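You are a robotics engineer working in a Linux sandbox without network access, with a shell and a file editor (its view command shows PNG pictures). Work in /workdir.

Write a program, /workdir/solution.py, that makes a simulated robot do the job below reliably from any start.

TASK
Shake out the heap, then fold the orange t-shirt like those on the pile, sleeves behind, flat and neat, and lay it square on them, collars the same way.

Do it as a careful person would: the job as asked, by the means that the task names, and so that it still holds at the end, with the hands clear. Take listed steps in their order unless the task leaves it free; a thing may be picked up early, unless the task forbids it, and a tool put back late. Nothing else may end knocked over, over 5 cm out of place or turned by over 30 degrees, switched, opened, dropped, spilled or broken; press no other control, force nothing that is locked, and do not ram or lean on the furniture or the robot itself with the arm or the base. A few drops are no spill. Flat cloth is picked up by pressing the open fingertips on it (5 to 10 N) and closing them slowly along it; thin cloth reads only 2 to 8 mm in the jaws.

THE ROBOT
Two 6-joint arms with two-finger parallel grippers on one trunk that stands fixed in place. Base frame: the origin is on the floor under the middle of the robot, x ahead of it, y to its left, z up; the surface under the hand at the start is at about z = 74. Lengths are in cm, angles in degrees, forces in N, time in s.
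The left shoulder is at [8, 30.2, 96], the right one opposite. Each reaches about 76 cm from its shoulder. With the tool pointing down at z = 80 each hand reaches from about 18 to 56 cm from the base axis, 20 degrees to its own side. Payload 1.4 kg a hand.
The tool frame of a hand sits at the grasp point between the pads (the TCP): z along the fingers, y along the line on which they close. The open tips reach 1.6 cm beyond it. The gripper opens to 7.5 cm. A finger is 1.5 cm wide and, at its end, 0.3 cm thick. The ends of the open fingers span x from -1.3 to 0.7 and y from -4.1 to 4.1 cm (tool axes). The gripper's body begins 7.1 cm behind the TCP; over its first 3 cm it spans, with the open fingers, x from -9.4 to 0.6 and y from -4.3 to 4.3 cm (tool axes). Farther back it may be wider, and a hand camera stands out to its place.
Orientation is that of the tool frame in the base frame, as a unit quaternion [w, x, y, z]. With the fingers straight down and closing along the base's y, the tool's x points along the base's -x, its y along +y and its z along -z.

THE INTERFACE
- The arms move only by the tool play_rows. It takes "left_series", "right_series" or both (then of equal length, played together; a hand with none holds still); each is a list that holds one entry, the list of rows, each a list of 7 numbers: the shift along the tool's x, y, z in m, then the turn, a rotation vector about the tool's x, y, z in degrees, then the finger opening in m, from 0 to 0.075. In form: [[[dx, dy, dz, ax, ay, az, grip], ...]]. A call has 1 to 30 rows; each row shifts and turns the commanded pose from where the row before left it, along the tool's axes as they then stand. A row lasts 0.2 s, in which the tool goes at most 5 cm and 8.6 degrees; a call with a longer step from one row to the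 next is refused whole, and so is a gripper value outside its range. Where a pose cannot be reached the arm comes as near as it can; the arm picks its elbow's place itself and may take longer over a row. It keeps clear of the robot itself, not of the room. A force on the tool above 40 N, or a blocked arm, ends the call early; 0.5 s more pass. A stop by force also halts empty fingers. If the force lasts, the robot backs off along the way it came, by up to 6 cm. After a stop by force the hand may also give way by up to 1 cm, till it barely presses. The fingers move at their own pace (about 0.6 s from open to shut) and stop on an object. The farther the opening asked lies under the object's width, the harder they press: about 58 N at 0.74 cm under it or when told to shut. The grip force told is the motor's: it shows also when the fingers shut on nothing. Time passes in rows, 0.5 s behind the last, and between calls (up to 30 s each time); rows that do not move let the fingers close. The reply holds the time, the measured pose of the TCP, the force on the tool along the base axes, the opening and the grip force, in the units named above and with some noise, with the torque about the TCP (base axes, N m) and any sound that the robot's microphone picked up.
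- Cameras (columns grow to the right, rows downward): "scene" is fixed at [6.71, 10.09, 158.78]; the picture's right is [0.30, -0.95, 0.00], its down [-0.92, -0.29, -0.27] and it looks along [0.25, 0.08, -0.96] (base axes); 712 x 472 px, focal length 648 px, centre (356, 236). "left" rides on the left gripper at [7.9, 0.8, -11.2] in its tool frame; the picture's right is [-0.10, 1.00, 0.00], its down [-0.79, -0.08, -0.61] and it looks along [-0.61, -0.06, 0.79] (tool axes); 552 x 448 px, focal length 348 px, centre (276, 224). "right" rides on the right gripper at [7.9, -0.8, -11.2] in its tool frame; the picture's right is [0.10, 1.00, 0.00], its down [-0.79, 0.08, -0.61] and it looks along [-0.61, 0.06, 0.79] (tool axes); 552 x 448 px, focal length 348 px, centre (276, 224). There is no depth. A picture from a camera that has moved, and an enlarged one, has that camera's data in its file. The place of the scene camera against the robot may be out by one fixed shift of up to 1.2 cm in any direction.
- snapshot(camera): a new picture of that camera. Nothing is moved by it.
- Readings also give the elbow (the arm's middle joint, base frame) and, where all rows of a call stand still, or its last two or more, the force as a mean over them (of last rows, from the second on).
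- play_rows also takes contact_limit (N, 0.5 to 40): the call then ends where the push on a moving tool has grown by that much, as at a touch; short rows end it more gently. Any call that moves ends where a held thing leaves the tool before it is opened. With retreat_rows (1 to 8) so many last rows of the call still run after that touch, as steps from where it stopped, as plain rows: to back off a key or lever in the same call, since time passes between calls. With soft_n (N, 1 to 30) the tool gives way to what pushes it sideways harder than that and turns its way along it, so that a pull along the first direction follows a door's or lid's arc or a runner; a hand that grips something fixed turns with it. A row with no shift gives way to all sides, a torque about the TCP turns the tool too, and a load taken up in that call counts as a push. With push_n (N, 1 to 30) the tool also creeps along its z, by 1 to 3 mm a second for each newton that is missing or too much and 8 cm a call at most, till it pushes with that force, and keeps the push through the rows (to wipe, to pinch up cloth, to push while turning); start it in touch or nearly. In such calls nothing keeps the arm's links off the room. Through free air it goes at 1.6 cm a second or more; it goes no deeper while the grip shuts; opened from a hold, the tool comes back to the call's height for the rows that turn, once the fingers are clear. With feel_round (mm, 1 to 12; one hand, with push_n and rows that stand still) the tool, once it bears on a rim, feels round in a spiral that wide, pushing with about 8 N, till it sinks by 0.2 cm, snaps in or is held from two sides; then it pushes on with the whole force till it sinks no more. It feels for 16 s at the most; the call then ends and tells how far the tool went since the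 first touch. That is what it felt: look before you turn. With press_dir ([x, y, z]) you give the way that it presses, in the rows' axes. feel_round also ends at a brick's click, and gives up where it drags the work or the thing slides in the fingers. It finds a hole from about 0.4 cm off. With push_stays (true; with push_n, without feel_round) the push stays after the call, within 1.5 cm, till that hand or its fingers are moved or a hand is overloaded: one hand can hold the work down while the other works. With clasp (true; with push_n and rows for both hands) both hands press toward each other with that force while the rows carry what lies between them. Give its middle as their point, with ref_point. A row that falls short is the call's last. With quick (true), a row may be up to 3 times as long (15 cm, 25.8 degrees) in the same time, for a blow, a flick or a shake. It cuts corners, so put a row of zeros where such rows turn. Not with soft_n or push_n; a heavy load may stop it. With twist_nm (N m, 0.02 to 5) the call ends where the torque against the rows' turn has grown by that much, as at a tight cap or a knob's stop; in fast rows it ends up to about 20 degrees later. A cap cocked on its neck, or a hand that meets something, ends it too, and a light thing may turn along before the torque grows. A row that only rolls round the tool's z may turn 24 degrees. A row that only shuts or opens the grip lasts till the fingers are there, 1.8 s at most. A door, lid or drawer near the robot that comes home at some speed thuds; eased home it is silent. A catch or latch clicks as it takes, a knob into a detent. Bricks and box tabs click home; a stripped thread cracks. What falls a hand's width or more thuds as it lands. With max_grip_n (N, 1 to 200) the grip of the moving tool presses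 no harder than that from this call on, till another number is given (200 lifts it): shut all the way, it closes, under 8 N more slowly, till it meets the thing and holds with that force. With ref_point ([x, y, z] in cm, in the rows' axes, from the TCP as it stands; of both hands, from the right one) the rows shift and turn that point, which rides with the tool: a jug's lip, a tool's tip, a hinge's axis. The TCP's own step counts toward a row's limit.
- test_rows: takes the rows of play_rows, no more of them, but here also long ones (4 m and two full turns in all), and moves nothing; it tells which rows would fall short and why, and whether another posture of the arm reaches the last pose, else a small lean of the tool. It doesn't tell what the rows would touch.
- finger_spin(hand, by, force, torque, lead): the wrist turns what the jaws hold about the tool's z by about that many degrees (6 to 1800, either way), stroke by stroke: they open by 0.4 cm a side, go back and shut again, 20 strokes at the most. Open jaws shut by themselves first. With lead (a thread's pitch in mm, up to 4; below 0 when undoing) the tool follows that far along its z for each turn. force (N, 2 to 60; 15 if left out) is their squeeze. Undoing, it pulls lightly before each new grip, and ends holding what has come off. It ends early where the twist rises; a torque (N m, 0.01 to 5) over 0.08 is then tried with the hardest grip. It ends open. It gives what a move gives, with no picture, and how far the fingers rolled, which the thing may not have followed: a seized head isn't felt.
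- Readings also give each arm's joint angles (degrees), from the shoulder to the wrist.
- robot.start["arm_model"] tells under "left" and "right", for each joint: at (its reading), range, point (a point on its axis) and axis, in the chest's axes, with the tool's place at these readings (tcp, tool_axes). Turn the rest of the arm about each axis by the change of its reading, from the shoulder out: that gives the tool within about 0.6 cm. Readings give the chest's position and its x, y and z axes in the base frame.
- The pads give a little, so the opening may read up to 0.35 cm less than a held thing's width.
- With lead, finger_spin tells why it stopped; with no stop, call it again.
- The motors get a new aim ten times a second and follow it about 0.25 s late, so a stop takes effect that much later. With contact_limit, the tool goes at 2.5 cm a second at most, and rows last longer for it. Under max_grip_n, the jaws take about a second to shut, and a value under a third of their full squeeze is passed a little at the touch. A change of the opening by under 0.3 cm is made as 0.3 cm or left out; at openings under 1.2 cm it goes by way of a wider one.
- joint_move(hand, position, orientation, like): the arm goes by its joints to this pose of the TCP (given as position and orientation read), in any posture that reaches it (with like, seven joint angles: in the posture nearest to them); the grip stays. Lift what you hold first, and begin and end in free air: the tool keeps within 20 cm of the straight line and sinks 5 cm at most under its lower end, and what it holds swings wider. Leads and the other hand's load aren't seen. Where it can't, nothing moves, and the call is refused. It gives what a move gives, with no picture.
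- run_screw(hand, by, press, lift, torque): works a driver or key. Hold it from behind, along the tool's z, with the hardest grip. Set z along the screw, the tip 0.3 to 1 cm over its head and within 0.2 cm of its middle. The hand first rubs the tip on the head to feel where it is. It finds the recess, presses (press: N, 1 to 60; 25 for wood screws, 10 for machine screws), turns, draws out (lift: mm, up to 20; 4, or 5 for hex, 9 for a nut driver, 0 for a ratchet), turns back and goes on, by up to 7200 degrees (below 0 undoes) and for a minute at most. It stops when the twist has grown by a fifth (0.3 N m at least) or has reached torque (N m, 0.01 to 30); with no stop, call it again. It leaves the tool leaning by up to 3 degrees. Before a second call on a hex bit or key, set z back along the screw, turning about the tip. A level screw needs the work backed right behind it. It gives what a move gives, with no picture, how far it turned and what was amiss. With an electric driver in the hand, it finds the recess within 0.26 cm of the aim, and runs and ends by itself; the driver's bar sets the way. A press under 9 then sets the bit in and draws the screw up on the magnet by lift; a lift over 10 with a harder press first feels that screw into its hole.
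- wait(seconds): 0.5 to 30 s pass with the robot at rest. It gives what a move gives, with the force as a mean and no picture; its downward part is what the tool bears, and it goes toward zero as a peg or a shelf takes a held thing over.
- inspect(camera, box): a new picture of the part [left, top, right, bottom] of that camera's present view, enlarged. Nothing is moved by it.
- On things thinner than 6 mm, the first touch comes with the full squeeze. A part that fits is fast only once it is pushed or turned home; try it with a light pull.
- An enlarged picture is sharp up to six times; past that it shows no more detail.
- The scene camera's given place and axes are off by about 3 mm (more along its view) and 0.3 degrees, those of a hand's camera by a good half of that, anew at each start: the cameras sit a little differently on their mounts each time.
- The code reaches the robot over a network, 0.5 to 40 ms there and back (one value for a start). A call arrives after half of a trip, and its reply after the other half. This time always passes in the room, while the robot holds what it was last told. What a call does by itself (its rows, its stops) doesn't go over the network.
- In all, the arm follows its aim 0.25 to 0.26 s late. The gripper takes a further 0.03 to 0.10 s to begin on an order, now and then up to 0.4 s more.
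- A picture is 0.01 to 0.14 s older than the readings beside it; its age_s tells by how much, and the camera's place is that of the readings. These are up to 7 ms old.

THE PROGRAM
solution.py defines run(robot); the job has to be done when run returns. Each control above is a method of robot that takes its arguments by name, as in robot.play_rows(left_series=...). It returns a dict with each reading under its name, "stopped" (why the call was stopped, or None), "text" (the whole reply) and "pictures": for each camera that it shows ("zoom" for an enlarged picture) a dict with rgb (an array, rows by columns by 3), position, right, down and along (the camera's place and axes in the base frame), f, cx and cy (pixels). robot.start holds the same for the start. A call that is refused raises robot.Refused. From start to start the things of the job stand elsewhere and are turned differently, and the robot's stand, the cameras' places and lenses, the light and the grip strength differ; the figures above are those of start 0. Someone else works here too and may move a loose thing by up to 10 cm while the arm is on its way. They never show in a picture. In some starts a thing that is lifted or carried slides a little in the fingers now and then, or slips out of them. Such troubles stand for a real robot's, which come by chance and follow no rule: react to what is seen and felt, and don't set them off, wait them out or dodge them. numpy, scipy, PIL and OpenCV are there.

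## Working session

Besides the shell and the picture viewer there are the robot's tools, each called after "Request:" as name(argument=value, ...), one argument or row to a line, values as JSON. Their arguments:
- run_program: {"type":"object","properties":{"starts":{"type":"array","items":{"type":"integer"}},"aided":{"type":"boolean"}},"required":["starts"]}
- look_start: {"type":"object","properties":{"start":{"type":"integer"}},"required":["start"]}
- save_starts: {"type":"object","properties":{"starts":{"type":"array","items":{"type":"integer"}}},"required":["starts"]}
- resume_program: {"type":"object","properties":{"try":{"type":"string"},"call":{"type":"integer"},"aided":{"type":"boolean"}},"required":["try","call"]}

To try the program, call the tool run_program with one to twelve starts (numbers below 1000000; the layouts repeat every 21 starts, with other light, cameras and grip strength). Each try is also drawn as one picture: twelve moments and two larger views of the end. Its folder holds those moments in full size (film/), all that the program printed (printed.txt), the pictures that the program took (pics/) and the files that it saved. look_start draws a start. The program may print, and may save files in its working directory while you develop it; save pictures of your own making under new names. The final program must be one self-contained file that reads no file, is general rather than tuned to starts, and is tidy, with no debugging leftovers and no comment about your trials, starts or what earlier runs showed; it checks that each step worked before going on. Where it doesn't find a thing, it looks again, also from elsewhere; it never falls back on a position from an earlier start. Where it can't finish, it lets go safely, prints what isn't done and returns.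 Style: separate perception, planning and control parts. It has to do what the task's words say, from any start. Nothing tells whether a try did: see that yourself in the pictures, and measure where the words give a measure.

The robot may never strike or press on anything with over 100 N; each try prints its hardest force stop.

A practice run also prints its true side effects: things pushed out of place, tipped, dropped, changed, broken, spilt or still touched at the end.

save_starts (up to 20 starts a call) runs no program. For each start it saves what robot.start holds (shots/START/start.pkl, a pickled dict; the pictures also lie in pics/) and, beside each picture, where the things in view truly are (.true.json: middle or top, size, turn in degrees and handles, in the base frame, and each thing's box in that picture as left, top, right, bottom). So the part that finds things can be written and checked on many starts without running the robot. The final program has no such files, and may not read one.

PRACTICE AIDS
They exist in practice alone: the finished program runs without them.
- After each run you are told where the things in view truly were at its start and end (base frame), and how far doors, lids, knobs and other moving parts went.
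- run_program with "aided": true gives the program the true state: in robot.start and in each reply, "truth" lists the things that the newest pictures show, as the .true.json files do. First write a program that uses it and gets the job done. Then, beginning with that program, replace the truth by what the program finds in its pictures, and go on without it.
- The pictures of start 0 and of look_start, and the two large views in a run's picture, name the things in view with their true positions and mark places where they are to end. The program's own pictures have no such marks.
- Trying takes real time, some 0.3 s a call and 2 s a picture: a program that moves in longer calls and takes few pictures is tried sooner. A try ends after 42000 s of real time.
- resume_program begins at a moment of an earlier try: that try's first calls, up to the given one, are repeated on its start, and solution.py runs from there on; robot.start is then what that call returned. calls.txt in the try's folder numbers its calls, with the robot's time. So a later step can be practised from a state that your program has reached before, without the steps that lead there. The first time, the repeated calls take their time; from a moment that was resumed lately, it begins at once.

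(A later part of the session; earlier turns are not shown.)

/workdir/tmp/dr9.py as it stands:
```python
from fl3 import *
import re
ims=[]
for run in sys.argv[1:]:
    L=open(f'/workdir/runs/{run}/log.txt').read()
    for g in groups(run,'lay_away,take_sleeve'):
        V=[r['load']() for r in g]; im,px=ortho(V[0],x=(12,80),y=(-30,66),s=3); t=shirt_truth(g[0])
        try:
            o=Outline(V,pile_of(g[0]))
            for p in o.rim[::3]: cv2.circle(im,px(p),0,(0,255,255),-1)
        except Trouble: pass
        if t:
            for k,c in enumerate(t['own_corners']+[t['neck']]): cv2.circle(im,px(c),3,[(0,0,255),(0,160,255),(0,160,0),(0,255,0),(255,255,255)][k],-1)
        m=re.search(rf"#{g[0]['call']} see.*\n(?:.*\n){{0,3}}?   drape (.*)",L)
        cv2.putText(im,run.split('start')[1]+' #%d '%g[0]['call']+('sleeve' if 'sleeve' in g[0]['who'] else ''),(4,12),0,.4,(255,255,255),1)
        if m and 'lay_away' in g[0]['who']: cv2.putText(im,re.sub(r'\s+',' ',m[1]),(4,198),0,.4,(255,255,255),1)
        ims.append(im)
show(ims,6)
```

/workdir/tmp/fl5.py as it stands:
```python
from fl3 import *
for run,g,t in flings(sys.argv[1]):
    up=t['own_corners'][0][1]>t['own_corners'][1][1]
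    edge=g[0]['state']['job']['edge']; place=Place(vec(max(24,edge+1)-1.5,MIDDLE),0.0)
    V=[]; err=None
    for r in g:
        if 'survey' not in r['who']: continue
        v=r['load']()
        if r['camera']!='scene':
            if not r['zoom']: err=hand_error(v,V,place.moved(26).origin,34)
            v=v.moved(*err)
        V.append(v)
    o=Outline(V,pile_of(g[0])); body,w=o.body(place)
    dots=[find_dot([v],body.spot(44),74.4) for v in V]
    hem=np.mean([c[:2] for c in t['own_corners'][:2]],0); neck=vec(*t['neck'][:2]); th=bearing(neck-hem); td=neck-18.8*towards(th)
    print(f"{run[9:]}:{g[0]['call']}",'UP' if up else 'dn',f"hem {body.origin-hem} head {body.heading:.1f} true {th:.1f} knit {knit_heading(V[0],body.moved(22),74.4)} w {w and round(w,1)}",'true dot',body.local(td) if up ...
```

```bash
cd /workdir/tmp; rm -f m.png; python3 dr9.py 059_start132; python3 fl5.py 059 | grep UP; grep -E "sleeve (l|r)" ../runs/059_start132/log.txt | tail -7
```

```text
126:166 UP hem [-0.8  1.3] head 1.3 true 2.7 knit 1.2683772232132435 w 47.4 true dot [46.9 -0.1] [('h', [47.4, 0.7])]
127:127 UP hem [-2.  0.] head 1.4 true 2.1 knit 1.3652925391508013 w 46.9 true dot [49.4  0.5] [('s', [47.2, 0.2]), ('h', [47.3, 0.1]), ('h', [47.0, -0.3])]
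128:140 UP hem [-1.3 -0. ] head 3.2 true 3.5 knit 3.222582264969958 w 46.0 true dot [48.   0.2] [('h', [47.8, -1.0])]
128:214 UP hem [-0.7 -0.5] head 1.9 true 0.5 knit 0.9403850433017573 w 46.9 true dot [47.1 -0.6] [('h', [46.7, -0.4])]
129:108 UP hem [ 0.3 -1.1] head 1.4 true 0.3 knit 0.9476222453838645 w 46.9 true dot [46.9  0.1] [('s', [47.1, -0.2])]
130:161 UP hem [-0.3 -0.4] head 0.9 true 0.9 knit 0.44258338659414376 w 46.7 true dot [48.4  0.3] [('s', [47.2, -0.2])]
131:140 UP hem [-2.9 -1.4] head -0.1 true 1.9 knit 0.43933347752037066 w 46.4 true dot [43.7  2.8] [('h', [47.7, -3.5])]
132:81 UP hem [-0.   0.9] head -2.0 true -1.5 knit -2.033541431549575 w 47.0 true dot [48.2 -0.4] [('h', [52.2, -1.0]), ('h', [48.7, -0.6])]
132:143 UP hem [-0.4 -0.8] head -0.8 true -0.8 knit 0.24972275490227536 w 47.2 true dot [48.1  0.7] [('h', [51.8, -1.1]), ('h', [46.9, 0.9])]
133:137 UP hem [ 0.6 -0.2] head 0.9 true 0.7 knit -0.599761239799243 w 47.2 true dot [40.4  0.1] [('h', [47.1, 0.0])]
134:139 UP hem [-1.5  0.2] head 0.9 true 0.4 knit -1.585546542921283 w 46.2 true dot [44.1 -0.6] [('h', [45.8, -0.9]), ('h', [45.8, -0.5])]
135:129 UP hem [-1.5 -0.7] head 1.6 true 1.3 knit 0.5522318726168618 w 46.9 true dot [47.7  0.4] [('h', [47.3, 1.6]), ('h', [47.2, -0.1])]
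136:86 UP hem [-0.9 -0.9] head 0.3 true -0.6 knit 1.8213276287674547 w 46.9 true dot [48.   0.2] [('s', [46.7, -0.0])]
137:200 UP hem [-0.   0.4] head 3.6 true 2.7 knit 1.1027529150806168 w 46.5 true dot [47.8 -1.1] [('h', [47.2, -1.0]), ('h', [47.6, -1.0])]
   sleeve right [36.7 -0.2] 0.0
   sleeve left [36.  29.9] 0.0
   sleeve right [ 46.  -13.1] 2.0
   sleeve left [50.6 55.1] 0.0
   sleeve left [50.5 55.1] 0.0
   sleeve left [49.4 55.1] 0.0
   sleeve left [50.  55.1] 0.0
```

View /workdir/tmp/m.png

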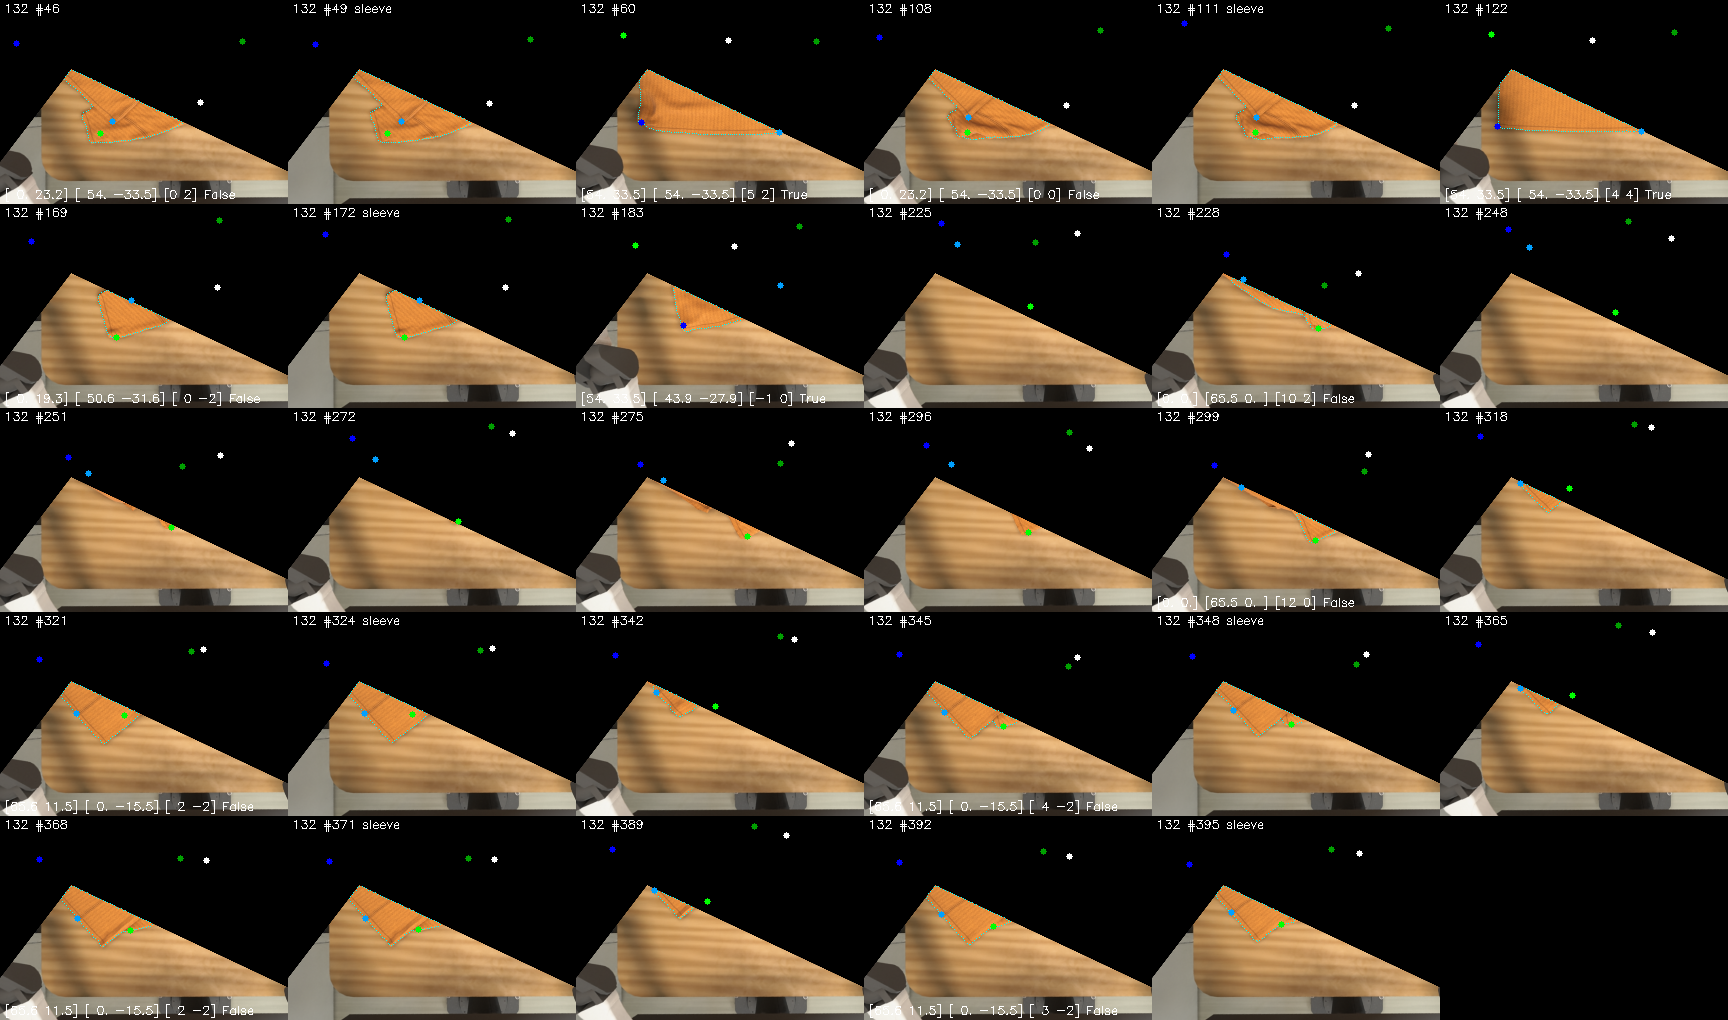

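```bash
cd /workdir && wc -l src/*.py && cat src/a_head.py src/f_task.py
```

```text
  106 src/a_head.py
  149 src/b_kinematics.py
  259 src/c_perception.py
  184 src/c_shirt.py
  322 src/d_planning.py
  241 src/e_control.py
  473 src/f_task.py
 1734 total
"""Shake out a heaped t-shirt, fold it like those on the pile and lay it on them.

Lengths are in cm, angles in degrees and forces in N, all in the robot's base frame.
"""
from collections import namedtuple
from contextlib import suppress
from copy import copy

import cv2
import numpy as np
from scipy import ndimage
from scipy.optimize import least_squares, minimize
from scipy.spatial.transform import Rotation

LEFT, RIGHT = "left", "right"
SIDES = (LEFT, RIGHT)
SIGN = {LEFT: 1.0, RIGHT: -1.0}
OTHER = {LEFT: RIGHT, RIGHT: LEFT}
UP = np.array([0.0, 0.0, 1.0])

TABLE = 74.0
TABLE_LEFT = 50.0  # the table reaches at least this far to the left
BOARD_SIZE = np.array([38.0, 31.0])
BOARD_TOP = 75.0
FOLDED_SIZE = np.array([37.2, 28.6])
PILE_TOP = 78.9
HEM_WIDTH = 46.4
HEM_TO_DOT = 46.7


class Trouble(Exception):
    """A step did not work out."""


def vec(*values):
    return np.array(values, float)


def wrap(angle):
    return (angle + 180) % 360 - 180


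def norm(v):
    return np.linalg.norm(v, axis=-1)


def unit(v):
    return v / np.maximum(norm(v), 1e-9)[..., None]


def bearing(v):
    return np.degrees(np.arctan2(v[..., 1], v[..., 0]))


def towards(angle):
    return vec(np.cos(np.radians(angle)), np.sin(np.radians(angle)))


def turned(v, angle):
    return (turn(2, angle)[..., :2, :2] @ v[..., None])[..., 0]


def at_height(spots, height):
    spots = np.asarray(spots, float)[..., :2]
    return np.concatenate([spots, np.full(spots.shape[:-1] + (1,), height)], -1)


def turn(axis, angle):
    """Rotation matrices about a coordinate axis."""
    a = np.radians(np.asarray(angle, float))
    i, j = (axis + 1) % 3, (axis + 2) % 3
    m = np.zeros(a.shape + (3, 3))
    m[..., axis, axis] = 1
    m[..., i, i] = m[..., j, j] = np.cos(a)
    m[..., j, i], m[..., i, j] = np.sin(a), -np.sin(a)
    return m


def angle_between(a, b):
    return np.degrees(np.arccos(np.clip(((a * b).sum((-1, -2)) - 1) / 2, -1, 1)))


class Place(namedtuple("Place", "origin heading")):
    """A frame on the table top: u runs along the heading, v to its left."""

    @property
    def axes(self):
        return np.stack([towards(self.heading), towards(self.heading + 90)])

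    def spot(self, u, v=0.0):
        return self.origin + vec(u, v) @ self.axes

    def local(self, spots):
        return (np.asarray(spots)[..., :2] - self.origin) @ self.axes.T

    def moved(self, u=0.0, v=0.0, angle=0.0):
        return Place(self.spot(u, v), self.heading + angle)

    def grid(self, size, count):
        """Spots all over a rectangle of this size round the origin."""
        parts = np.linspace(-0.5, 0.5, count)
        return np.array([self.spot(u * size[0], v * size[1]) for u in parts for v in parts])

    def outside(self, spots, size):
        """Signed distance from a rectangle of this size round the origin."""
        return (np.abs(self.local(spots)) - np.asarray(size) / 2).max(-1)
# ------------------------------------------------------------------ the job

TIME_ALLOWED = 1500.0  # after this the shirt is not shaken out anew
TIME_FOR_A_GO = 400.0
MIDDLE = 16.0  # the y along which the shirt is spread out
FARTHEST_LEFT = 64.0  # for the left hand, when it lays the shirt away from the robot
BENCH = Place(vec(37, 35.5), -38.0)  # where it lies between its two folds
DOT_TO_FOLD = 15.6
DOT_TO_COLLAR = 20.8
DOT_ON_PILE = vec(-2.9, 0.0)
LAY_DRIFT = vec(-1.2, -0.4, 0.5)  # how far the shirt lands shifted and turned from where it is aimed
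PACKET_TOP = PILE_TOP + 3.0
SIDE_HOLDS = {LEFT: vec(1.5, -15.0), RIGHT: vec(26.0, -13.7)}  # where the hands take the side fold, from the cross fold's middle
SIDE_MIDDLE = sum(SIDE_HOLDS.values()) / 2
# Ways of the hands, as (distance along the lay, height[, forward tilt[, turn[, shift to the left]]]).
WHIP = [(45.5, 143.5), (34.5, 144.5), (30.5, 149.5), (42.5, 146.5), (53.5, 137.5), (66.5, 135.5), (61.5, 145), (62.5, 143),
        (62.5, 128.5), (57, 117), (48.5, 106), (40, 96)]
CROSS_LAY = [(37.5, 108.5), (30, 103.5), (2, 81, 15), (-1, 77.3, 25)]
SIDE_LAY_STARTS = [(-10, 127), (-10, 124), (-7, 124), (-4, 124), (-1, 123)]
SIDE_DRAG = [(6, 108, 0, 0, -1.5), (27.2, 104.5, 0, -9.5, -1.2), (14, 106, 0, -1, -1.6)]
SIDE_LAY = [(-10.1, 86, 20), (-13.1, 82.2, 30)]
PATS = [(7, -11), (-16, -10.5), (-16, 10.5)]  # where on the pile the folds tend to stand up


class Job:
    def __init__(self, robot):
        self.arms = Arms(robot)
        self.eyes = Eyes(robot, self.arms)
        self.pile = self.home = self.edge = None
        self.pile_moved, self.on_pile, self.top_dot = False, False, DOT_ON_PILE

    # ---- looking and pinching

    def doubts(self, outline, place, size):
        """The parts of an outline's rim, on a rectangle of the table, beyond which the cloth may go on unseen."""
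        rim = outline.rim[~outline.by_table]
        rim = rim[(place.outside(rim, size) < 0) & (rim[:, 0] > self.edge + 2.5) & (rim[:, 1] < TABLE_LEFT)
                  & (self.pile.outside(rim, BOARD_SIZE) > 5)]
        return rim if len(rim) * CELL > 3 else rim[:0]

    def survey(self, place, size, sides=SIDES, height=TABLE + 0.6):
        """The shirt's outline; these free hands look at what the fixed camera misses of it on a rectangle."""
        self.arms.park(sides)
        views, spots = self.eyes.look("scene"), place.grid(size, 10)
        spots = spots[(spots[:, 0] > self.edge + 1) & (spots[:, 1] < TABLE_LEFT)]
        for side in sides:
            try:
                outline = Outline(views, self.pile, height)
                if not len(self.doubts(outline, place, size)):
                    return outline
            except Trouble:
                pass
            closer = self.eyes.look_at(side, spots, unseen(views, spots))
            error = hand_error(closer[0], views, place.origin, 34)
            note("aligned", side, *error)
            views = views + [view.moved(*error) for view in closer]
        return Outline(views, self.pile, height)

    def find_print(self, views, near, height, side):
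        """The disc on a shirt's chest: as these views show it, else as this hand sees it from just above."""
        dot = find_dot(views, near, height)
        return find_dot(self.eyes.look_down(side, at_height(near, height)), near, height) if dot is None else dot

    def pinch(self, pinches, views, opening=0.045, thickness=0.0):
        """Pinch places found in these views, each hand steered by its own camera; too thin a grip is tried again, deeper inside."""
        self.arms.park([side for side in SIDES if side not in pinches and not self.arms.holds(side)])
        for least in (thickness, 0.0):
            pinches = {side: pinch._replace(spot=np.maximum(pinch.spot, (self.edge + 1.5, -np.inf))) for side, pinch in pinches.items()}
            poses, steered = plan_pinches(pinches, self.arms.command, self.pile), {}
            self.arms.hover(poses, opening)
            for side, pinch in pinches.items():
                _, shift = hand_error(self.eyes.glance(side), views, pinch.spot, 13)
                note("hover", side, pinch, shift)
                steered[side] = pinch._replace(spot=pinch.spot - shift * min(1, 2.5 / (norm(shift) + 1e-6)), yaw=yaw_of(poses[side][1]))
            self.arms.press_and_close(plan_pinches(steered, self.arms.command, self.pile))
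            pinches = {side: pinch._replace(spot=pinch.spot + pinch.deeper, height=pinch.height - 0.3)
                       for side, pinch in pinches.items() if not self.arms.holds(side) or self.arms.gap(side) < least}
            if not pinches:
                return
            self.arms.let_go(pinches)
        raise Trouble("the fingers caught no cloth")

    # ---- the pile

    def fit_pile(self, guess):
        """Look over the pile, and again from elsewhere as long as it isn't seen well; gives its place and the views."""
        self.arms.park()
        views = self.eyes.look("scene")
        self.edge = self.edge or near_edge(views)
        searched = [guess or Place(shoulder(RIGHT)[:2] + 40 * towards(heading), 0.0) for heading in (-5, -55, 40)]
        place = searched.pop(0)
        for look in range(6):
            spots = place.grid(FOLDED_SIZE + 4, 7)
            views += self.eyes.look_at(RIGHT, spots, unseen(views, spots))
            pile, quality = find_pile(views, guess, search=not guess or look > 0)
            note("pile", pile, quality)
            if quality > 0.5 - 0.025 * look:
                return pile, views
            place = pile if quality > 0.25 and look % 2 == 0 or not searched else searched.pop(0)
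        raise Trouble("the pile was not found")

    def find_top_dot(self, pile, views):
        """The disc on the pile's top shirt; a hand's view from afar is too rough for this."""
        return self.find_print([view for view in views if view.hand is None], pile.spot(*DOT_ON_PILE),
                               PACKET_TOP if self.on_pile else PILE_TOP, RIGHT)

    def locate_pile(self, guess):
        """Find the pile's heading by its rim and its exact place by the disc on top."""
        self.pile, views = self.fit_pile(guess)
        dot = self.find_top_dot(self.pile, views)
        note("top dot", None if dot is None else self.pile.local(dot))
        if dot is not None and norm(self.pile.local(dot) - self.top_dot) < 4.5:
            self.pile = Place(dot, self.pile.heading).moved(*-self.top_dot)

    def move_pile(self, misfit, bench=None):
        """Slide the pile about as long as that makes its place fit better; gives the misfit that is left."""
        idle, stuck = 0, []
        for _ in range(5):
            before, push = self.pile, plan_push(self.pile, misfit, bench, stuck)
            if push is None or idle > 1:
                break
            expected = Place(*after_push(before.origin, before.heading, push))
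            note("push", push, expected, misfit(*expected))
            try:
                self.arms.push_pile(before, push)
            except Trouble as trouble:
                note("TROUBLE push", trouble)
                expected = before
                stuck.append(push)
            self.locate_pile(expected)
            idle += norm(self.pile.origin - before.origin) < 0.2 * norm(expected.origin - before.origin) + 0.4
        return misfit(*self.pile)

    def restore_pile(self):
        """Slide the pile back to where it stood."""
        if self.pile_moved:
            self.locate_pile(self.pile)
            self.move_pile(lambda origin, heading: (norm(origin - self.home.origin) / 1.3) ** 2
                           + (wrap(heading - self.home.heading) / 8.5) ** 2)
            self.pile_moved = norm(self.pile.origin - self.home.origin) > 3.5

    def clear_pile(self):
        """Take a badly laid shirt off the pile."""
        if self.on_pile:
            self.arms.park()
            self.on_pile, self.top_dot = False, DOT_ON_PILE
            self.pinch({LEFT: Pinch(self.pile.spot(-10, 4), 4 * self.pile.axes[0], self.pile.heading + 90, height=PILE_TOP)},
                       self.eyes.look("scene"))
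            self.arms.carry(way(LEFT, at_height(self.pile.spot(-10, 8), 125)))
            self.put_down()

    # ---- shaking out

    def take_tips(self, outline, tips):
        """Pinch the cloth just inside a point of its rim, with each hand named."""
        inward = {side: outline.inward(tip) for side, tip in tips.items()}
        self.pinch({side: Pinch(tip + 2.2 * inward[side], 1.8 * inward[side], bearing(inward[side])) for side, tip in tips.items()},
                   outline.views)

    def pick_up(self):
        """Take the shirt by its rim, wherever that is within easy reach; gives the hand that holds it."""
        self.arms.park()
        try:
            outline = Outline(self.eyes.look("scene"), self.pile, TABLE + 1.5)
        except Trouble:
            outline = self.survey(Place(vec(48, MIDDLE), 0.0), (50, 64), height=TABLE + 1.5)
        costs = {side: np.maximum(radius_of(side, outline.rim) - 48, 0) + 2 * np.maximum(self.edge + 11 - outline.rim[:, 0], 0)
                 + 3 * np.maximum(8 - self.pile.outside(outline.rim, BOARD_SIZE), 0) + 0.1 * norm(outline.rim - vec(38, 0))
                 + 5 * ~outline.by_table + 3 * (side == LEFT) for side in SIDES}
        side = min(SIDES, key=lambda side: costs[side].min())
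        self.take_tips(outline, {side: outline.rim[costs[side].argmin()]})
        return side

    def leave_to(self, keeper):
        """Leave the shirt to one hand, and take the other away."""
        other = OTHER[keeper]
        if self.arms.holds(other):
            self.arms.carry({**way(keeper, vec(36, 10 + 8 * SIGN[keeper], 112)), **way(other, vec(38, 10 + 22 * SIGN[other], 104))}, speed=6)
        self.arms.let_go([other])
        self.arms.park([other])

    def shake(self, side):
        """Shake the shirt out as it hangs from one hand."""
        top = vec(36, 10 - 4 * SIGN[side], 146)
        self.arms.carry(way(side, self.arms.command[side][0] + 15 * UP, top), speed=8)
        self.arms.whip(way(side, top - 9 * UP, top, top - 9 * UP, top, top))

    def take_tail(self, holder, length):
        """Shake the shirt, trail it over the table and take its lowest point with the other hand."""
        taker, trail = OTHER[holder], Place(vec(max(35, self.edge + 13), 8), 78 * SIGN[holder])
        self.shake(holder)
        for _ in range(3):
            reach = min(40, length - 18)
            self.arms.carry(way(holder, at_height(trail.spot(-12), min(146, TABLE + length + 12)),
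                                at_height(trail.spot(reach), TABLE + max(15, length - reach - 6))), speed=6)
            outline = self.survey(trail.moved(-12), (30, 26), [taker])
            tip = outline.tip(-trail.axes[0])
            note("tail", tip)
            if radius_of(taker, tip) < PINCH_REACH - 2 and self.pile.outside(tip, BOARD_SIZE) > 4:
                return self.take_tips(outline, {taker: tip})
            length = np.clip(length - trail.local(tip)[0], 35, 90)
        raise Trouble("the shirt's end did not come within reach")

    def hang(self):
        """Lift the shirt between the hands and stretch it; gives its ridge."""
        place, ridge = Place(vec(32, MIDDLE), 0.0), Ridge(np.clip(self.arms.span() - 3, 32, 58) / 2)
        self.arms.carry(ridge.way(place, [(3, 112), (0, 138)]), speed=6)
        return self.arms.tauten(ridge, place, 138)

    def lay_away(self, ridge, middle):
        """Lay the hanging shirt down with its lowest edge toward the robot, still holding it; gives how it hung."""
        place, ridge = Place(vec(max(31, self.edge + 9), middle), 0.0), ridge.wider(-0.8)
        far, depth = 69 - place.origin[0], np.interp(2 * ridge.half, (45, 60, 70, 75), (66, 58, 51, 46))
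        for allowed in (13, 21):
            self.arms.carry(ridge.way(place, [(-1, min(146, TABLE + depth + 9))]), rest=3)
            self.arms.carry(ridge.way(place, [(1, TABLE + depth), (far - 3, TABLE + max(10, depth - 0.9 * (far - 4))), (far, 84)]))
            try:
                outline = Outline(self.eyes.look("scene"), self.pile)
                landed = place.local(outline.tip(vec(-1, 0)))[0]
            except Trouble:
                landed = 28
            note("landed", landed)
            if -7 < landed < allowed:
                return Drape(outline, place.spot(depth), self.arms.span())
            depth = np.clip(depth - landed + 2, 24, 66)
        raise Trouble("the shirt's lower edge did not come within reach")

    def take_hem(self, drape):
        """Let go of the laid shirt's shoulders and pinch both ends of its hem."""
        self.arms.let_go()
        outline = self.survey(Place(drape.spot(vec(4, 0)), 0.0), (24, 62))
        corners = outline.hem()
        if not corners:
            raise Trouble("the hem does not lie straight")
        place = Place(np.mean(corners, 0), bearing(corners[0] - corners[1]) - 90)
        self.pinch({side: Pinch(corner + vec(2.0, -1.5 * SIGN[side]) @ place.axes, vec(1.4, -1.4 * SIGN[side]) @ place.axes,
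                                place.heading + 90, 40, place.heading) for side, corner in zip(SIDES, corners)}, outline.views)

    def take_sleeve(self, drape, side):
        """Let go of the laid shirt with this hand and pinch the tip of its sleeve."""
        spot, root = drape.spot(SLEEVE_TIPS[side] - [(0, 0), (1, 5 * SIGN[side])])
        self.arms.let_go([side])
        outline = self.survey(Place(spot, 0.0), (14, 14), [side])
        self.take_tips(outline, {side: outline.tip(unit(spot - root), spot)})

    def move_on(self, ridge, middle):
        """Lay the shirt down and take its hem if it hung by the shoulders, else a sleeve; gives the hands that did, if any."""
        for relaid in (False, True):
            drape = self.lay_away(ridge, middle)
            side, corners = (RIGHT, HEM_ENDS) if drape.by_shoulders else (next_sleeve(drape), SLEEVE_TIPS)
            if side is None:
                return ()
            shift = shift_for_pinch(side, drape.spot(corners[side]), self.pile)
            note("sleeve", side, drape.spot(corners[side]), shift)
            if abs(shift) < 3 or relaid:
                break
            middle = min(middle + shift + 2 * np.sign(shift), FARTHEST_LEFT - ridge.half)
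        if drape.by_shoulders:
            self.take_hem(drape)
            return SIDES
        self.take_sleeve(drape, side)
        return (side,)

    def find_hem(self):
        """Shake the shirt out, go on to both sleeves and from there to both ends of the hem; gives that ridge."""
        failures, grips = 0, [(LEFT,)]
        while self.arms.clock() < TIME_ALLOWED:
            holders = self.arms.holders()
            try:
                if not holders:
                    first = self.pick_up()
                    self.take_tail(first, 60)
                    self.leave_to(OTHER[first])
                elif len(holders) == 1:
                    self.take_tail(holders[0], 76)
                    grips = [(OTHER[holders[0]],)]
                else:
                    ridge, newest = self.hang(), grips[-1]
                    if newest == SIDES and -10 < 2 * ridge.half - HEM_WIDTH < 1.5:
                        return ridge
                    promising = newest != SIDES and 2 * ridge.half > HEM_WIDTH and len(grips) < 5
                    # At first a sleeve tends to lie far to the right, by the pile.
                    grips.append(self.move_on(ridge, MIDDLE + (8 if len(grips) == 1 else 3)) if promising else ())
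                    if not grips[-1]:
                        self.leave_to(newest[0])
                failures = 0
            except Trouble as trouble:
                note("TROUBLE hem", trouble)
                failures, holders = failures + 1, self.arms.holders()
                if failures > 5:
                    break
                self.leave_to(holders[0]) if holders and failures < 2 else self.put_down()
        raise Trouble("the hem was not found")

    def fling(self, ridge):
        """Whip the shirt out by its hem and let it land flat, collar away; gives the place of its hem."""
        place, hem = Place(vec(0, MIDDLE), 0.0), max(24, self.edge + 1)
        self.arms.carry(ridge.wider(0.6).way(place, [(57.5, 147)]), rest=3)
        self.arms.whip(ridge.wider(0.6).way(place, WHIP))
        self.arms.carry(ridge.way(place, [(hem + 3, 80), (hem, 77.3)]), speed=3.5)
        self.arms.let_go()
        return place.moved(hem - 1.5)

    def spread(self):
        """Get the shirt to lie flat and face up; gives the line along which to fold it across, its width and the views."""
        for _ in range(6):
            ridge = self.find_hem()
            try:
                place = self.fling(ridge)
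                outline = self.survey(place.moved(26), (52, 54))
                body, width = outline.body(place)
                dot = self.find_print(outline.views, body.spot(44), TABLE + 0.4, LEFT)
                note("spread", body, width, None if dot is None else body.local(dot))
                if width and dot is not None and (np.abs(body.local(dot) - (HEM_TO_DOT, 0)) < (5, 4.5)).all():
                    # Shade beside the shirt can pass for cloth; the print tells on which side.
                    (u, v), spare = body.local(dot), max(0, width - HEM_WIDTH - 0.8) / 2
                    line = body.moved(min(u, HEM_TO_DOT + 0.6) - DOT_TO_FOLD, np.clip(v, -spare, spare))
                    return line, width - 2 * spare, outline.views
                # The left hand ends up with the corner that it starts from, so the right one turns the shirt over.
                sign = -1 if dot is None else 1
                self.take_tips(outline, {LEFT: outline.tip(unit(vec(-1, sign)), place.spot(0, ridge.half * sign))})
            except Trouble as trouble:
                note("TROUBLE spread", trouble)
                self.put_down()
        raise Trouble("the shirt would not lie flat")

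    # ---- folding

    def fold_across(self, line, width, views):
        """Lift the shirt by its side seams on this line, and lay it on the bench with its lower half underneath."""
        self.pinch({side: Pinch(line.spot(0, (width / 2 - 2.2) * sign), -1.3 * sign * line.axes[1], line.heading, 30, line.heading + 80)
                    for side, sign in SIGN.items()}, views)
        ridge = self.arms.ridge(line.heading)
        taut = ridge.wider(2.8 + 0.6 * max(0, HEM_WIDTH - width))
        note("ridge", ridge)
        self.arms.carry(ridge.wider(-1).way(line, [(0, 84), (2, 104)]))
        self.arms.carry(ridge.wider(-1).way(BENCH, [(26, 116)]))
        self.arms.carry(taut.way(BENCH, [(39, 112)]), speed=2.5, rest=2)
        self.arms.carry(taut.way(BENCH, CROSS_LAY), speed=3.5)
        self.arms.let_go()

    def locate_top(self):
        """If the shirt lies well on the bench: its frame at the middle of the fold, how much too long it is, and the views."""
        outline = self.survey(BENCH.moved(14, -4), (44, 44))
        fold, length, right, left = outline.top_half(BENCH)
        dot = self.find_print(outline.views, fold.spot(DOT_TO_FOLD), TABLE + 0.8, LEFT)
        if dot is None:
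            raise Trouble("the print does not show on the folded shirt")
        heading = knit_heading(outline.views[0], Place(dot, fold.heading), TABLE + 0.8) or fold.heading
        u, v = fold.local(dot)
        note("half", fold, length, right - v, left - v, heading, u, v)
        longer = u + DOT_TO_COLLAR - FOLDED_SIZE[0]
        if (abs(longer) > 2.4 or abs(length - FOLDED_SIZE[0]) > 4 or abs(heading - fold.heading) > 6
                or min(v - right, left - v) < FOLDED_SIZE[1] / 2 + 3):
            raise Trouble("the fold across is not neat")
        return Place(dot, heading).moved(-u), longer, outline.views

    def take_side_line(self, top, views):
        """Pinch all layers at both ends of the line along which the right side is to be folded, and lift them."""
        # Beyond the right hand the fold follows its jaws, so they point a little toward the collar.
        self.pinch({side: Pinch(top.spot(*SIDE_HOLDS[side]), deeper * top.axes[0], top.heading + closing, slack, top.heading)
                    for side, deeper, closing, slack in ((LEFT, 0.3, 90, 25), (RIGHT, -1.0, 100, 8))}, views, opening=0.07, thickness=0.45)
        line = top.moved(*SIDE_MIDDLE, 90)
        ridge = self.arms.ridge(line.heading)
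        note("ridge", ridge)
        self.arms.carry(ridge.wider(-0.5).way(line, [(0, 84), (4, 100), (6, 124)]), speed=3.5)
        return ridge

    def lay_error(self):
        """How far the laid shirt is shifted and turned on the pile, if the fixed camera shows its print."""
        views, wanted = self.eyes.look("scene"), self.pile.spot(*self.top_dot)
        dot = find_dot(views, wanted, PACKET_TOP)
        if dot is None:
            return np.zeros(3)
        heading = knit_heading(views[0], Place(dot, self.pile.heading), PACKET_TOP) or self.pile.heading
        return vec(*self.pile.local(dot) - self.top_dot, heading - self.pile.heading)

    def lay_on_pile(self, top, longer, views):
        """Lay the shirt on the pile, to the left and back, so that both sides end up behind it; lay it anew till it is square."""
        ridge = self.take_side_line(top, views)
        half = (FOLDED_SIZE[0] + longer) / 2
        aim = self.pile.moved(*vec(SIDE_MIDDLE[0] - half, 0, 0) - LAY_DRIFT)
        self.arms.carry(ridge.way(aim.moved(angle=90), [(6, 127)]), speed=3.5)
        taut = ridge.wider(3.5)
        self.on_pile, self.top_dot = True, vec(half - DOT_TO_COLLAR, 0)
        # A fold that is laid again comes out wider, so the shirt is then dragged less far.
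        for tries_left, short in ((2, 0.0), (1, 1.3), (0, 1.8)):
            place = aim.moved(angle=90)
            self.arms.carry(taut.way(place, [taut.within_reach(place, SIDE_LAY_STARTS)]), speed=2.5, rest=3)
            self.arms.carry(taut.way(place, [(u - short, *rest) for u, *rest in SIDE_DRAG] + SIDE_LAY), speed=2.5)
            error = self.lay_error()
            note("laid", error)
            if not tries_left or (np.abs(error) < (1.8, 1.8, 8.5)).all():
                break
            aim = aim.moved(*-vec(0.8, 0.6, 0.5) * np.clip(error, (-4, -4, -10), (4, 4, 10)))
            self.arms.carry(ridge.wider(2).way(place, [SIDE_LAY[0], (3, 104), (2, 122)]), speed=4)
        self.arms.let_go()

    def pat_down(self):
        """Press the laid shirt's folds flat."""
        self.arms.park([LEFT])
        for u, v in PATS:
            touch = Pinch(self.pile.spot(u, v), None, self.pile.heading + 90, 15, height=PILE_TOP - 0.6)
            self.arms.pat(RIGHT, *plan_pinches({RIGHT: touch}, self.arms.command, self.pile)[RIGHT])

    def check_packet(self, slack):
        """Make sure that the shirt lies square on the pile, print up, with nothing hanging over."""
        self.arms.park()
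        fixed, spots = self.eyes.look("scene"), self.pile.grid(FOLDED_SIZE + 6, 7)
        closer = self.eyes.look_at(RIGHT, spots, unseen(fixed, spots))
        dot, wanted = self.find_top_dot(self.pile, fixed), self.top_dot
        self.top_dot = vec(np.inf, 0) if dot is None else self.pile.local(dot)
        faults = vec(*np.abs(self.top_dot - wanted), overhang(fixed, self.pile), overhang(closer, fit_pile(closer, self.pile)))
        note("packet", self.top_dot - wanted, faults[2:])
        if (faults > vec(2.2, 2.0, 2.7, 5.0) + slack).any():
            raise Trouble("the shirt does not lie square on the pile")

    def put_down(self):
        """Lay whatever the hands hold in the middle of the table, and let it go."""
        holders, place = self.arms.holders(), Place(vec(44, MIDDLE + 10), 0.0)
        try:
            if len(holders) == 1:
                self.leave_to(holders[0])
            if holders:
                self.on_pile, self.top_dot = False, DOT_ON_PILE
                ways = Ridge(13).way(place, [(0, 132), (0, 86)])
                self.arms.carry({side: ways[side] for side in holders})
        finally:
            self.arms.let_go()
            self.arms.park()

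    def fold(self, slack):
        """One go at folding the shirt and laying it on the pile; the slack widens what passes as square."""
        if self.pile is None:
            self.pile, _ = self.fit_pile(None)
        self.put_down()
        self.clear_pile()
        self.restore_pile()
        self.fold_across(*self.spread())
        top, _, _ = self.locate_top()
        self.locate_pile(self.pile)
        self.home, self.pile_moved = self.home or self.pile, True
        if self.move_pile(lambda origin, heading: lay_strain(origin, heading, top), top) > 35:
            raise Trouble("the pile could not be brought within reach of both hands")
        self.lay_on_pile(*self.locate_top())
        self.pat_down()
        self.check_packet(slack)

    def tidy_up(self):
        """Leave the pile where it stood and the hands empty and clear."""
        for step in (self.put_down, self.restore_pile, self.restore_pile, self.arms.park):
            try:
                step()
            except Trouble as trouble:
                print("While tidying up:", trouble)
        if self.pile_moved:
            print("Not done: the pile is not back in its place")


def run(robot):
    job, done = Job(robot), False
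    for slack in (0.0, 0.3, 0.6, 0.8, 1.0):
        try:
            job.fold(slack)
            done = True
        except Trouble as trouble:
            print("This go failed:", trouble)
            note("TROUBLE job", trouble)
        if done or job.arms.clock() > TIME_ALLOWED - TIME_FOR_A_GO:
            break
    if not done:
        print("Not done: the shirt does not lie neatly folded on the pile")
    job.tidy_up()
```

```bash
cd /workdir && cat src/e_control.py
```

```text
# ------------------------------------------------------------------ control


class Arms:
    """Drives both hands and keeps track of what they were last told."""

    def __init__(self, robot):
        self.robot, self.state = robot, robot.start
        self.command = {side: (*self.pose(side), OPEN) for side in SIDES}
        self.adrift = set()  # hands whose commanded pose is known only roughly, as a move ended early

    def pose(self, side):
        w, x, y, z = self.state[side + "_orientation"]
        return vec(*self.state[side + "_position"]), Rotation.from_quat([x, y, z, w]).as_matrix()

    def clock(self):
        return self.state["clock"] - self.robot.start["clock"]

    def gap(self, side):
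        return self.state[side + "_finger_gap"]

    def holds(self, side):
        return self.command[side][2] == 0 and self.gap(side) > 0.07

    def holders(self):
        return [side for side in SIDES if self.holds(side)]

    def path(self, side):
        return Path(side, *self.command[side])

    def _check_move(self, sides):
        """A move that has ended early is a Trouble; the hands then go on from where they are."""
        if self.state["stopped"] or "out of reach" in self.state["text"]:
            for side in sides:
                self.command[side] = (*self.pose(side), min(OPEN, self.gap(side) / 100) * (self.gap(side) > 1.5))
                self.adrift.add(side)
            raise Trouble(f"a move ended early: {self.state['stopped'] or 'out of reach'}")

    def play(self, poses, **options):
        """Play one row for each (point, frame, grip)."""
        for first in range(0, len(next(iter(poses.values()))), 30):
            series, before = {}, dict(self.command)
            for side, steps in poses.items():
                rows = []
                for point, frame, grip in steps[first:first + 30]:
                    origin, axes, _ = self.command[side]
                    spin = Rotation.from_matrix(axes.T @ frame).as_rotvec(degrees=True)
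                    rows.append([*map(float, axes.T @ (point - origin) / 100), *map(float, spin), round(float(grip), 4)])
                    self.command[side] = (point, frame, grip)
                series[side + "_series"] = [rows]
            note("check", self, poses, first)
            try:
                self.state = self.robot.play_rows(**series, **options)
            except self.robot.Refused as refusal:
                self.command = before
                raise Trouble(f"a move was refused: {refusal}")
            note("moved", self, poses)
            self._check_move(poses)

    def follow(self, paths, speed=4.6):
        """Play paths together at this many cm a row."""
        if speed > 5:
            self.play(sample_paths(list(paths), speed, 2 * speed), quick=True)
        else:
            self.play(sample_paths(list(paths), speed, 8))

    def travel(self, goals, grip=None, low=None):
        """Swing free hands to their poses, one after the other if they would meet; then straight down to low."""
        plans = []
        for late in (None, *goals):
            paths = {}
            for side in SIDES:
                path = paths[side] = self.path(side)
                path.rise(min(92, path.end[2] + 5) if side in self.adrift and side in goals else TABLE + 3)
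                path.rise(min(85, goals[side][0][2]) if side in goals else 0, fit=True)
                for its_turn in (side != late, side == late):
                    path.swing(*goals[side], grip) if its_turn and side in goals else path.stay(0)
            gap = clearance(*[(paths[side].points, paths[side].frames) for side in SIDES])[2 * len(Path.PARTS):].min()
            plans.append((gap, paths))
            if gap > 2.5:
                break
        paths = max(plans, key=lambda plan: plan[0])[1]
        if low is not None:
            for side in goals:
                paths[side].stay(0.7).line(*low[side], rows=2, fit=False)
        self.follow([paths[side] for side in goals], speed=8)

    def park(self, sides=SIDES):
        """Take free hands out of the way; one whose pose has become uncertain is told it anew, by its joints."""
        goals = {side: parked(side) for side in sides if norm(self.command[side][0] - parked(side)[0]) > 1}
        if goals:
            with suppress(Trouble):
                self.travel(goals, 0.045)
        for side in sides:
            point, frame = parked(side)
            if side in self.adrift:
                x, y, z, w = Rotation.from_matrix(frame).as_quat().tolist()
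                like = np.insert(solve_arm(side, point, frame)[0], 2, 0).tolist()
                with suppress(self.robot.Refused):
                    self.state = self.robot.joint_move(hand=side, position=point.tolist(), orientation=[w, x, y, z], like=like)
                    self.command[side] = (point, frame, self.command[side][2])
                    self.adrift.remove(side)
                    note("anchored", side, self.pose(side)[0] - point, angle_between(self.pose(side)[1], frame))
                    self._check_move([side])
            if norm(self.pose(side)[0] - point) > 6:
                raise Trouble("an arm could not be taken out of the way")

    def hover(self, poses, opening):
        """Bring the open fingers just over the poses at which they will pinch."""
        self.travel({side: (point + 8 * UP, frame) for side, (point, frame) in poses.items()}, opening,
                    {side: (point + 2 * UP, frame) for side, (point, frame) in poses.items()})

    def press_and_close(self, poses):
        """Press the open fingertips on the cloth and shut them slowly along it."""
        paths = []
        for side, (point, frame) in poses.items():
            point = point - at_height(0.4 * towards(heading_of(side, point)), 0)
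            path = self.path(side).line(point + 1.8 * UP, frame, rows=1, fit=False).line(point, frame, rows=2, fit=False)
            paths.append(path.line(*pressed(side, point, frame), rows=3, fit=False).stay(1))
        rows = sample_paths(paths, 4.6, 8)
        for steps in rows.values():
            point, frame, opening = steps[-1]
            grips = [*np.linspace(opening, 0.015, int(opening / 0.0075))[1:], 0, 0, 0]
            # The hand trembles a little, as rows at rest would each wait for the fingers.
            steps += [(point + (0.16 * (k % 2 == 0) + 0.3 * k / len(grips)) * UP, frame, grip) for k, grip in enumerate(grips)]
        self.play(rows)

    def pat(self, side, point, frame):
        """Come straight down on cloth with the fingers apart, and lift them again."""
        self.travel({side: (point + 11 * UP, frame)}, 0.05, {side: (point + 5 * UP, frame)})
        self.follow([self.path(side).line(point, rows=4, fit=False).stay(1).line(point + 9 * UP, rows=3)])

    def let_go(self, sides=SIDES):
        """Open the fingers a little, then lift them off the cloth."""
        paths = []
        for side in sides:
            path = self.path(side).stay(2, max(0.03, self.command[side][2]))
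            back = np.clip(radius_of(side, path.end) - 60, 0, 5) * towards(heading_of(side, path.end))
            paths.append(path.line(path.end + at_height(-back, np.clip(110 - path.end[2], 0, 7))))
        if paths:
            self.follow(paths)

    def span(self):
        """How far apart the hands' fingertips are."""
        left, right = (self.pose(side)[0] + TIP * self.command[side][1][:, 2] for side in SIDES)
        return norm(left - right)

    def ridge(self, heading):
        """The ridge that the hands hold now, if it faces this way."""
        return Ridge(self.span() / 2, tuple(wrap(yaw_of(self.command[side][1]) - heading) for side in SIDES))

    def carry(self, ways, speed=4.6, rest=0):
        """Take what the hands hold through these poses, then rest some rows."""
        paths = []
        for side, poses in ways.items():
            path = self.path(side).rise(TABLE + 3)
            for pose in poses:
                path.line(*pose)
            paths.append(path.stay(rest))
        self.follow(paths, speed)

    def whip(self, ways):
        """Throw what the hands hold through these poses, one quick row for each."""
        rows = {side: [] for side in ways}
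        for side, poses in ways.items():
            _, frame, grip = self.command[side]
            for point, wanted in poses:
                spin = Rotation.from_matrix(frame.T @ wanted).as_rotvec(degrees=True)
                frame = frame @ Rotation.from_rotvec(spin * min(1, 20 / max(norm(spin), 1e-6)), degrees=True).as_matrix()
                rows[side].append((point, frame, grip))
        self.play(rows, quick=True)

    def tauten(self, ridge, place, height):
        """Draw the hands apart till the cloth holds them back; gives the ridge at its own length."""
        while ridge.half < 41 and 2 * ridge.half - self.span() < 2.4:
            ridge = ridge.wider(3.6)
            self.carry(ridge.way(place, [(0, height)]), speed=1.8)
        note("taut", 2 * ridge.half, self.span())
        return ridge.wider(-1.3 * (2 * ridge.half - self.span()))

    def _feel_table(self, point, frame):
        """Touch down with the right hand's shut fingertips; gives how far below their reading they really are."""
        point = point + (TABLE - in_tool(point, frame, SHUT_TIP)[:, 2].min()) * UP
        self.travel({RIGHT: (point + 13 * UP, frame)}, 0.0, {RIGHT: (point + 4 * UP, frame)})
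        self.follow([self.path(RIGHT).line(*braced(RIGHT, point, frame, -1.5 * UP), rows=6, fit=False).stay(1)])
        sag = in_tool(*self.pose(RIGHT), SHUT_TIP)[:, 2].min() - TABLE
        note("sag", sag)
        return np.clip(sag, -0.3, 0.2)

    def push_pile(self, pile, push):
        """Push the pile by its board with the right hand, keeping the fingertips just off the table."""
        poses = push_poses(pile, push)
        point, frame, inward = poses[0]
        sag = self._feel_table(point - 4 * inward, frame)
        ways = [(point - 2.5 * inward, frame)] + [(point + inward * min(step, 1), frame)
                                                  for step, (point, frame, inward) in enumerate(poses)]
        raised = 0.0
        for point, frame in ways:
            self.follow([self.path(RIGHT).line(point + (sag + raised) * UP, frame, rows=2, fit=False)], speed=1.8)
            note("step", raised, {RIGHT: self.pose(RIGHT)[0] - point - sag * UP})
            scraping = self.state["right_wrist_force"][2] > 7
            raised += 0.8 if scraping else 0.7 * np.clip(point[2] + sag - self.pose(RIGHT)[0][2], -0.7, 0.35)
        path, inward = self.path(RIGHT), poses[-1][2]
        self.follow([path.line(path.end - 3.5 * inward + 0.8 * UP, rows=2, fit=False).line(path.end - inward + 12 * UP)])


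class Eyes:
    """Takes pictures, and remembers how each camera renders the table."""

    def __init__(self, robot, arms):
        self.robot, self.arms, self.wood_colours = robot, arms, {}
        self.wood_colours[LEFT] = View(robot.start["pictures"][LEFT], (*arms.pose(LEFT), arms.gap(LEFT))).wood_colour

    def _view(self, camera, picture):
        hand = (*self.arms.pose(camera), self.arms.gap(camera)) if camera in SIDES else None
        view = View(picture, hand, self.wood_colours.get(camera))
        self.wood_colours[camera] = view.wood_colour
        note("view", camera, picture, view)
        return view

    def glance(self, camera):
        return self._view(camera, self.robot.snapshot(camera=camera)["pictures"][camera])

    def look(self, camera):
        """A view from a camera, and a closer, darker one where part of the table is burnt out."""
        views = [self.glance(camera)]
        box = views[0].burnt_box()
        if box:
            views.append(self._view(camera, self.robot.inspect(camera=camera, box=box)["pictures"]["zoom"]))
        return views

    def look_at(self, side, spots, wanted):
        """Views of some spots, above all the wanted ones, from a pose of the hand that is made for them."""
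        self.arms.travel({side: viewpoint(side, spots, wanted, self.arms.command[OTHER[side]])}, 0.0)
        return self.look(side)

    def look_down(self, side, point):
        """Views from just above a point, where the slant of the hand's camera matters least."""
        frame = leaning(side, point + 8 * UP)
        self.arms.travel({side: (point + 8 * UP + at_height(2.5 * frame[:, 0], 0), frame)}, OPEN)
        return self.look(side)
```

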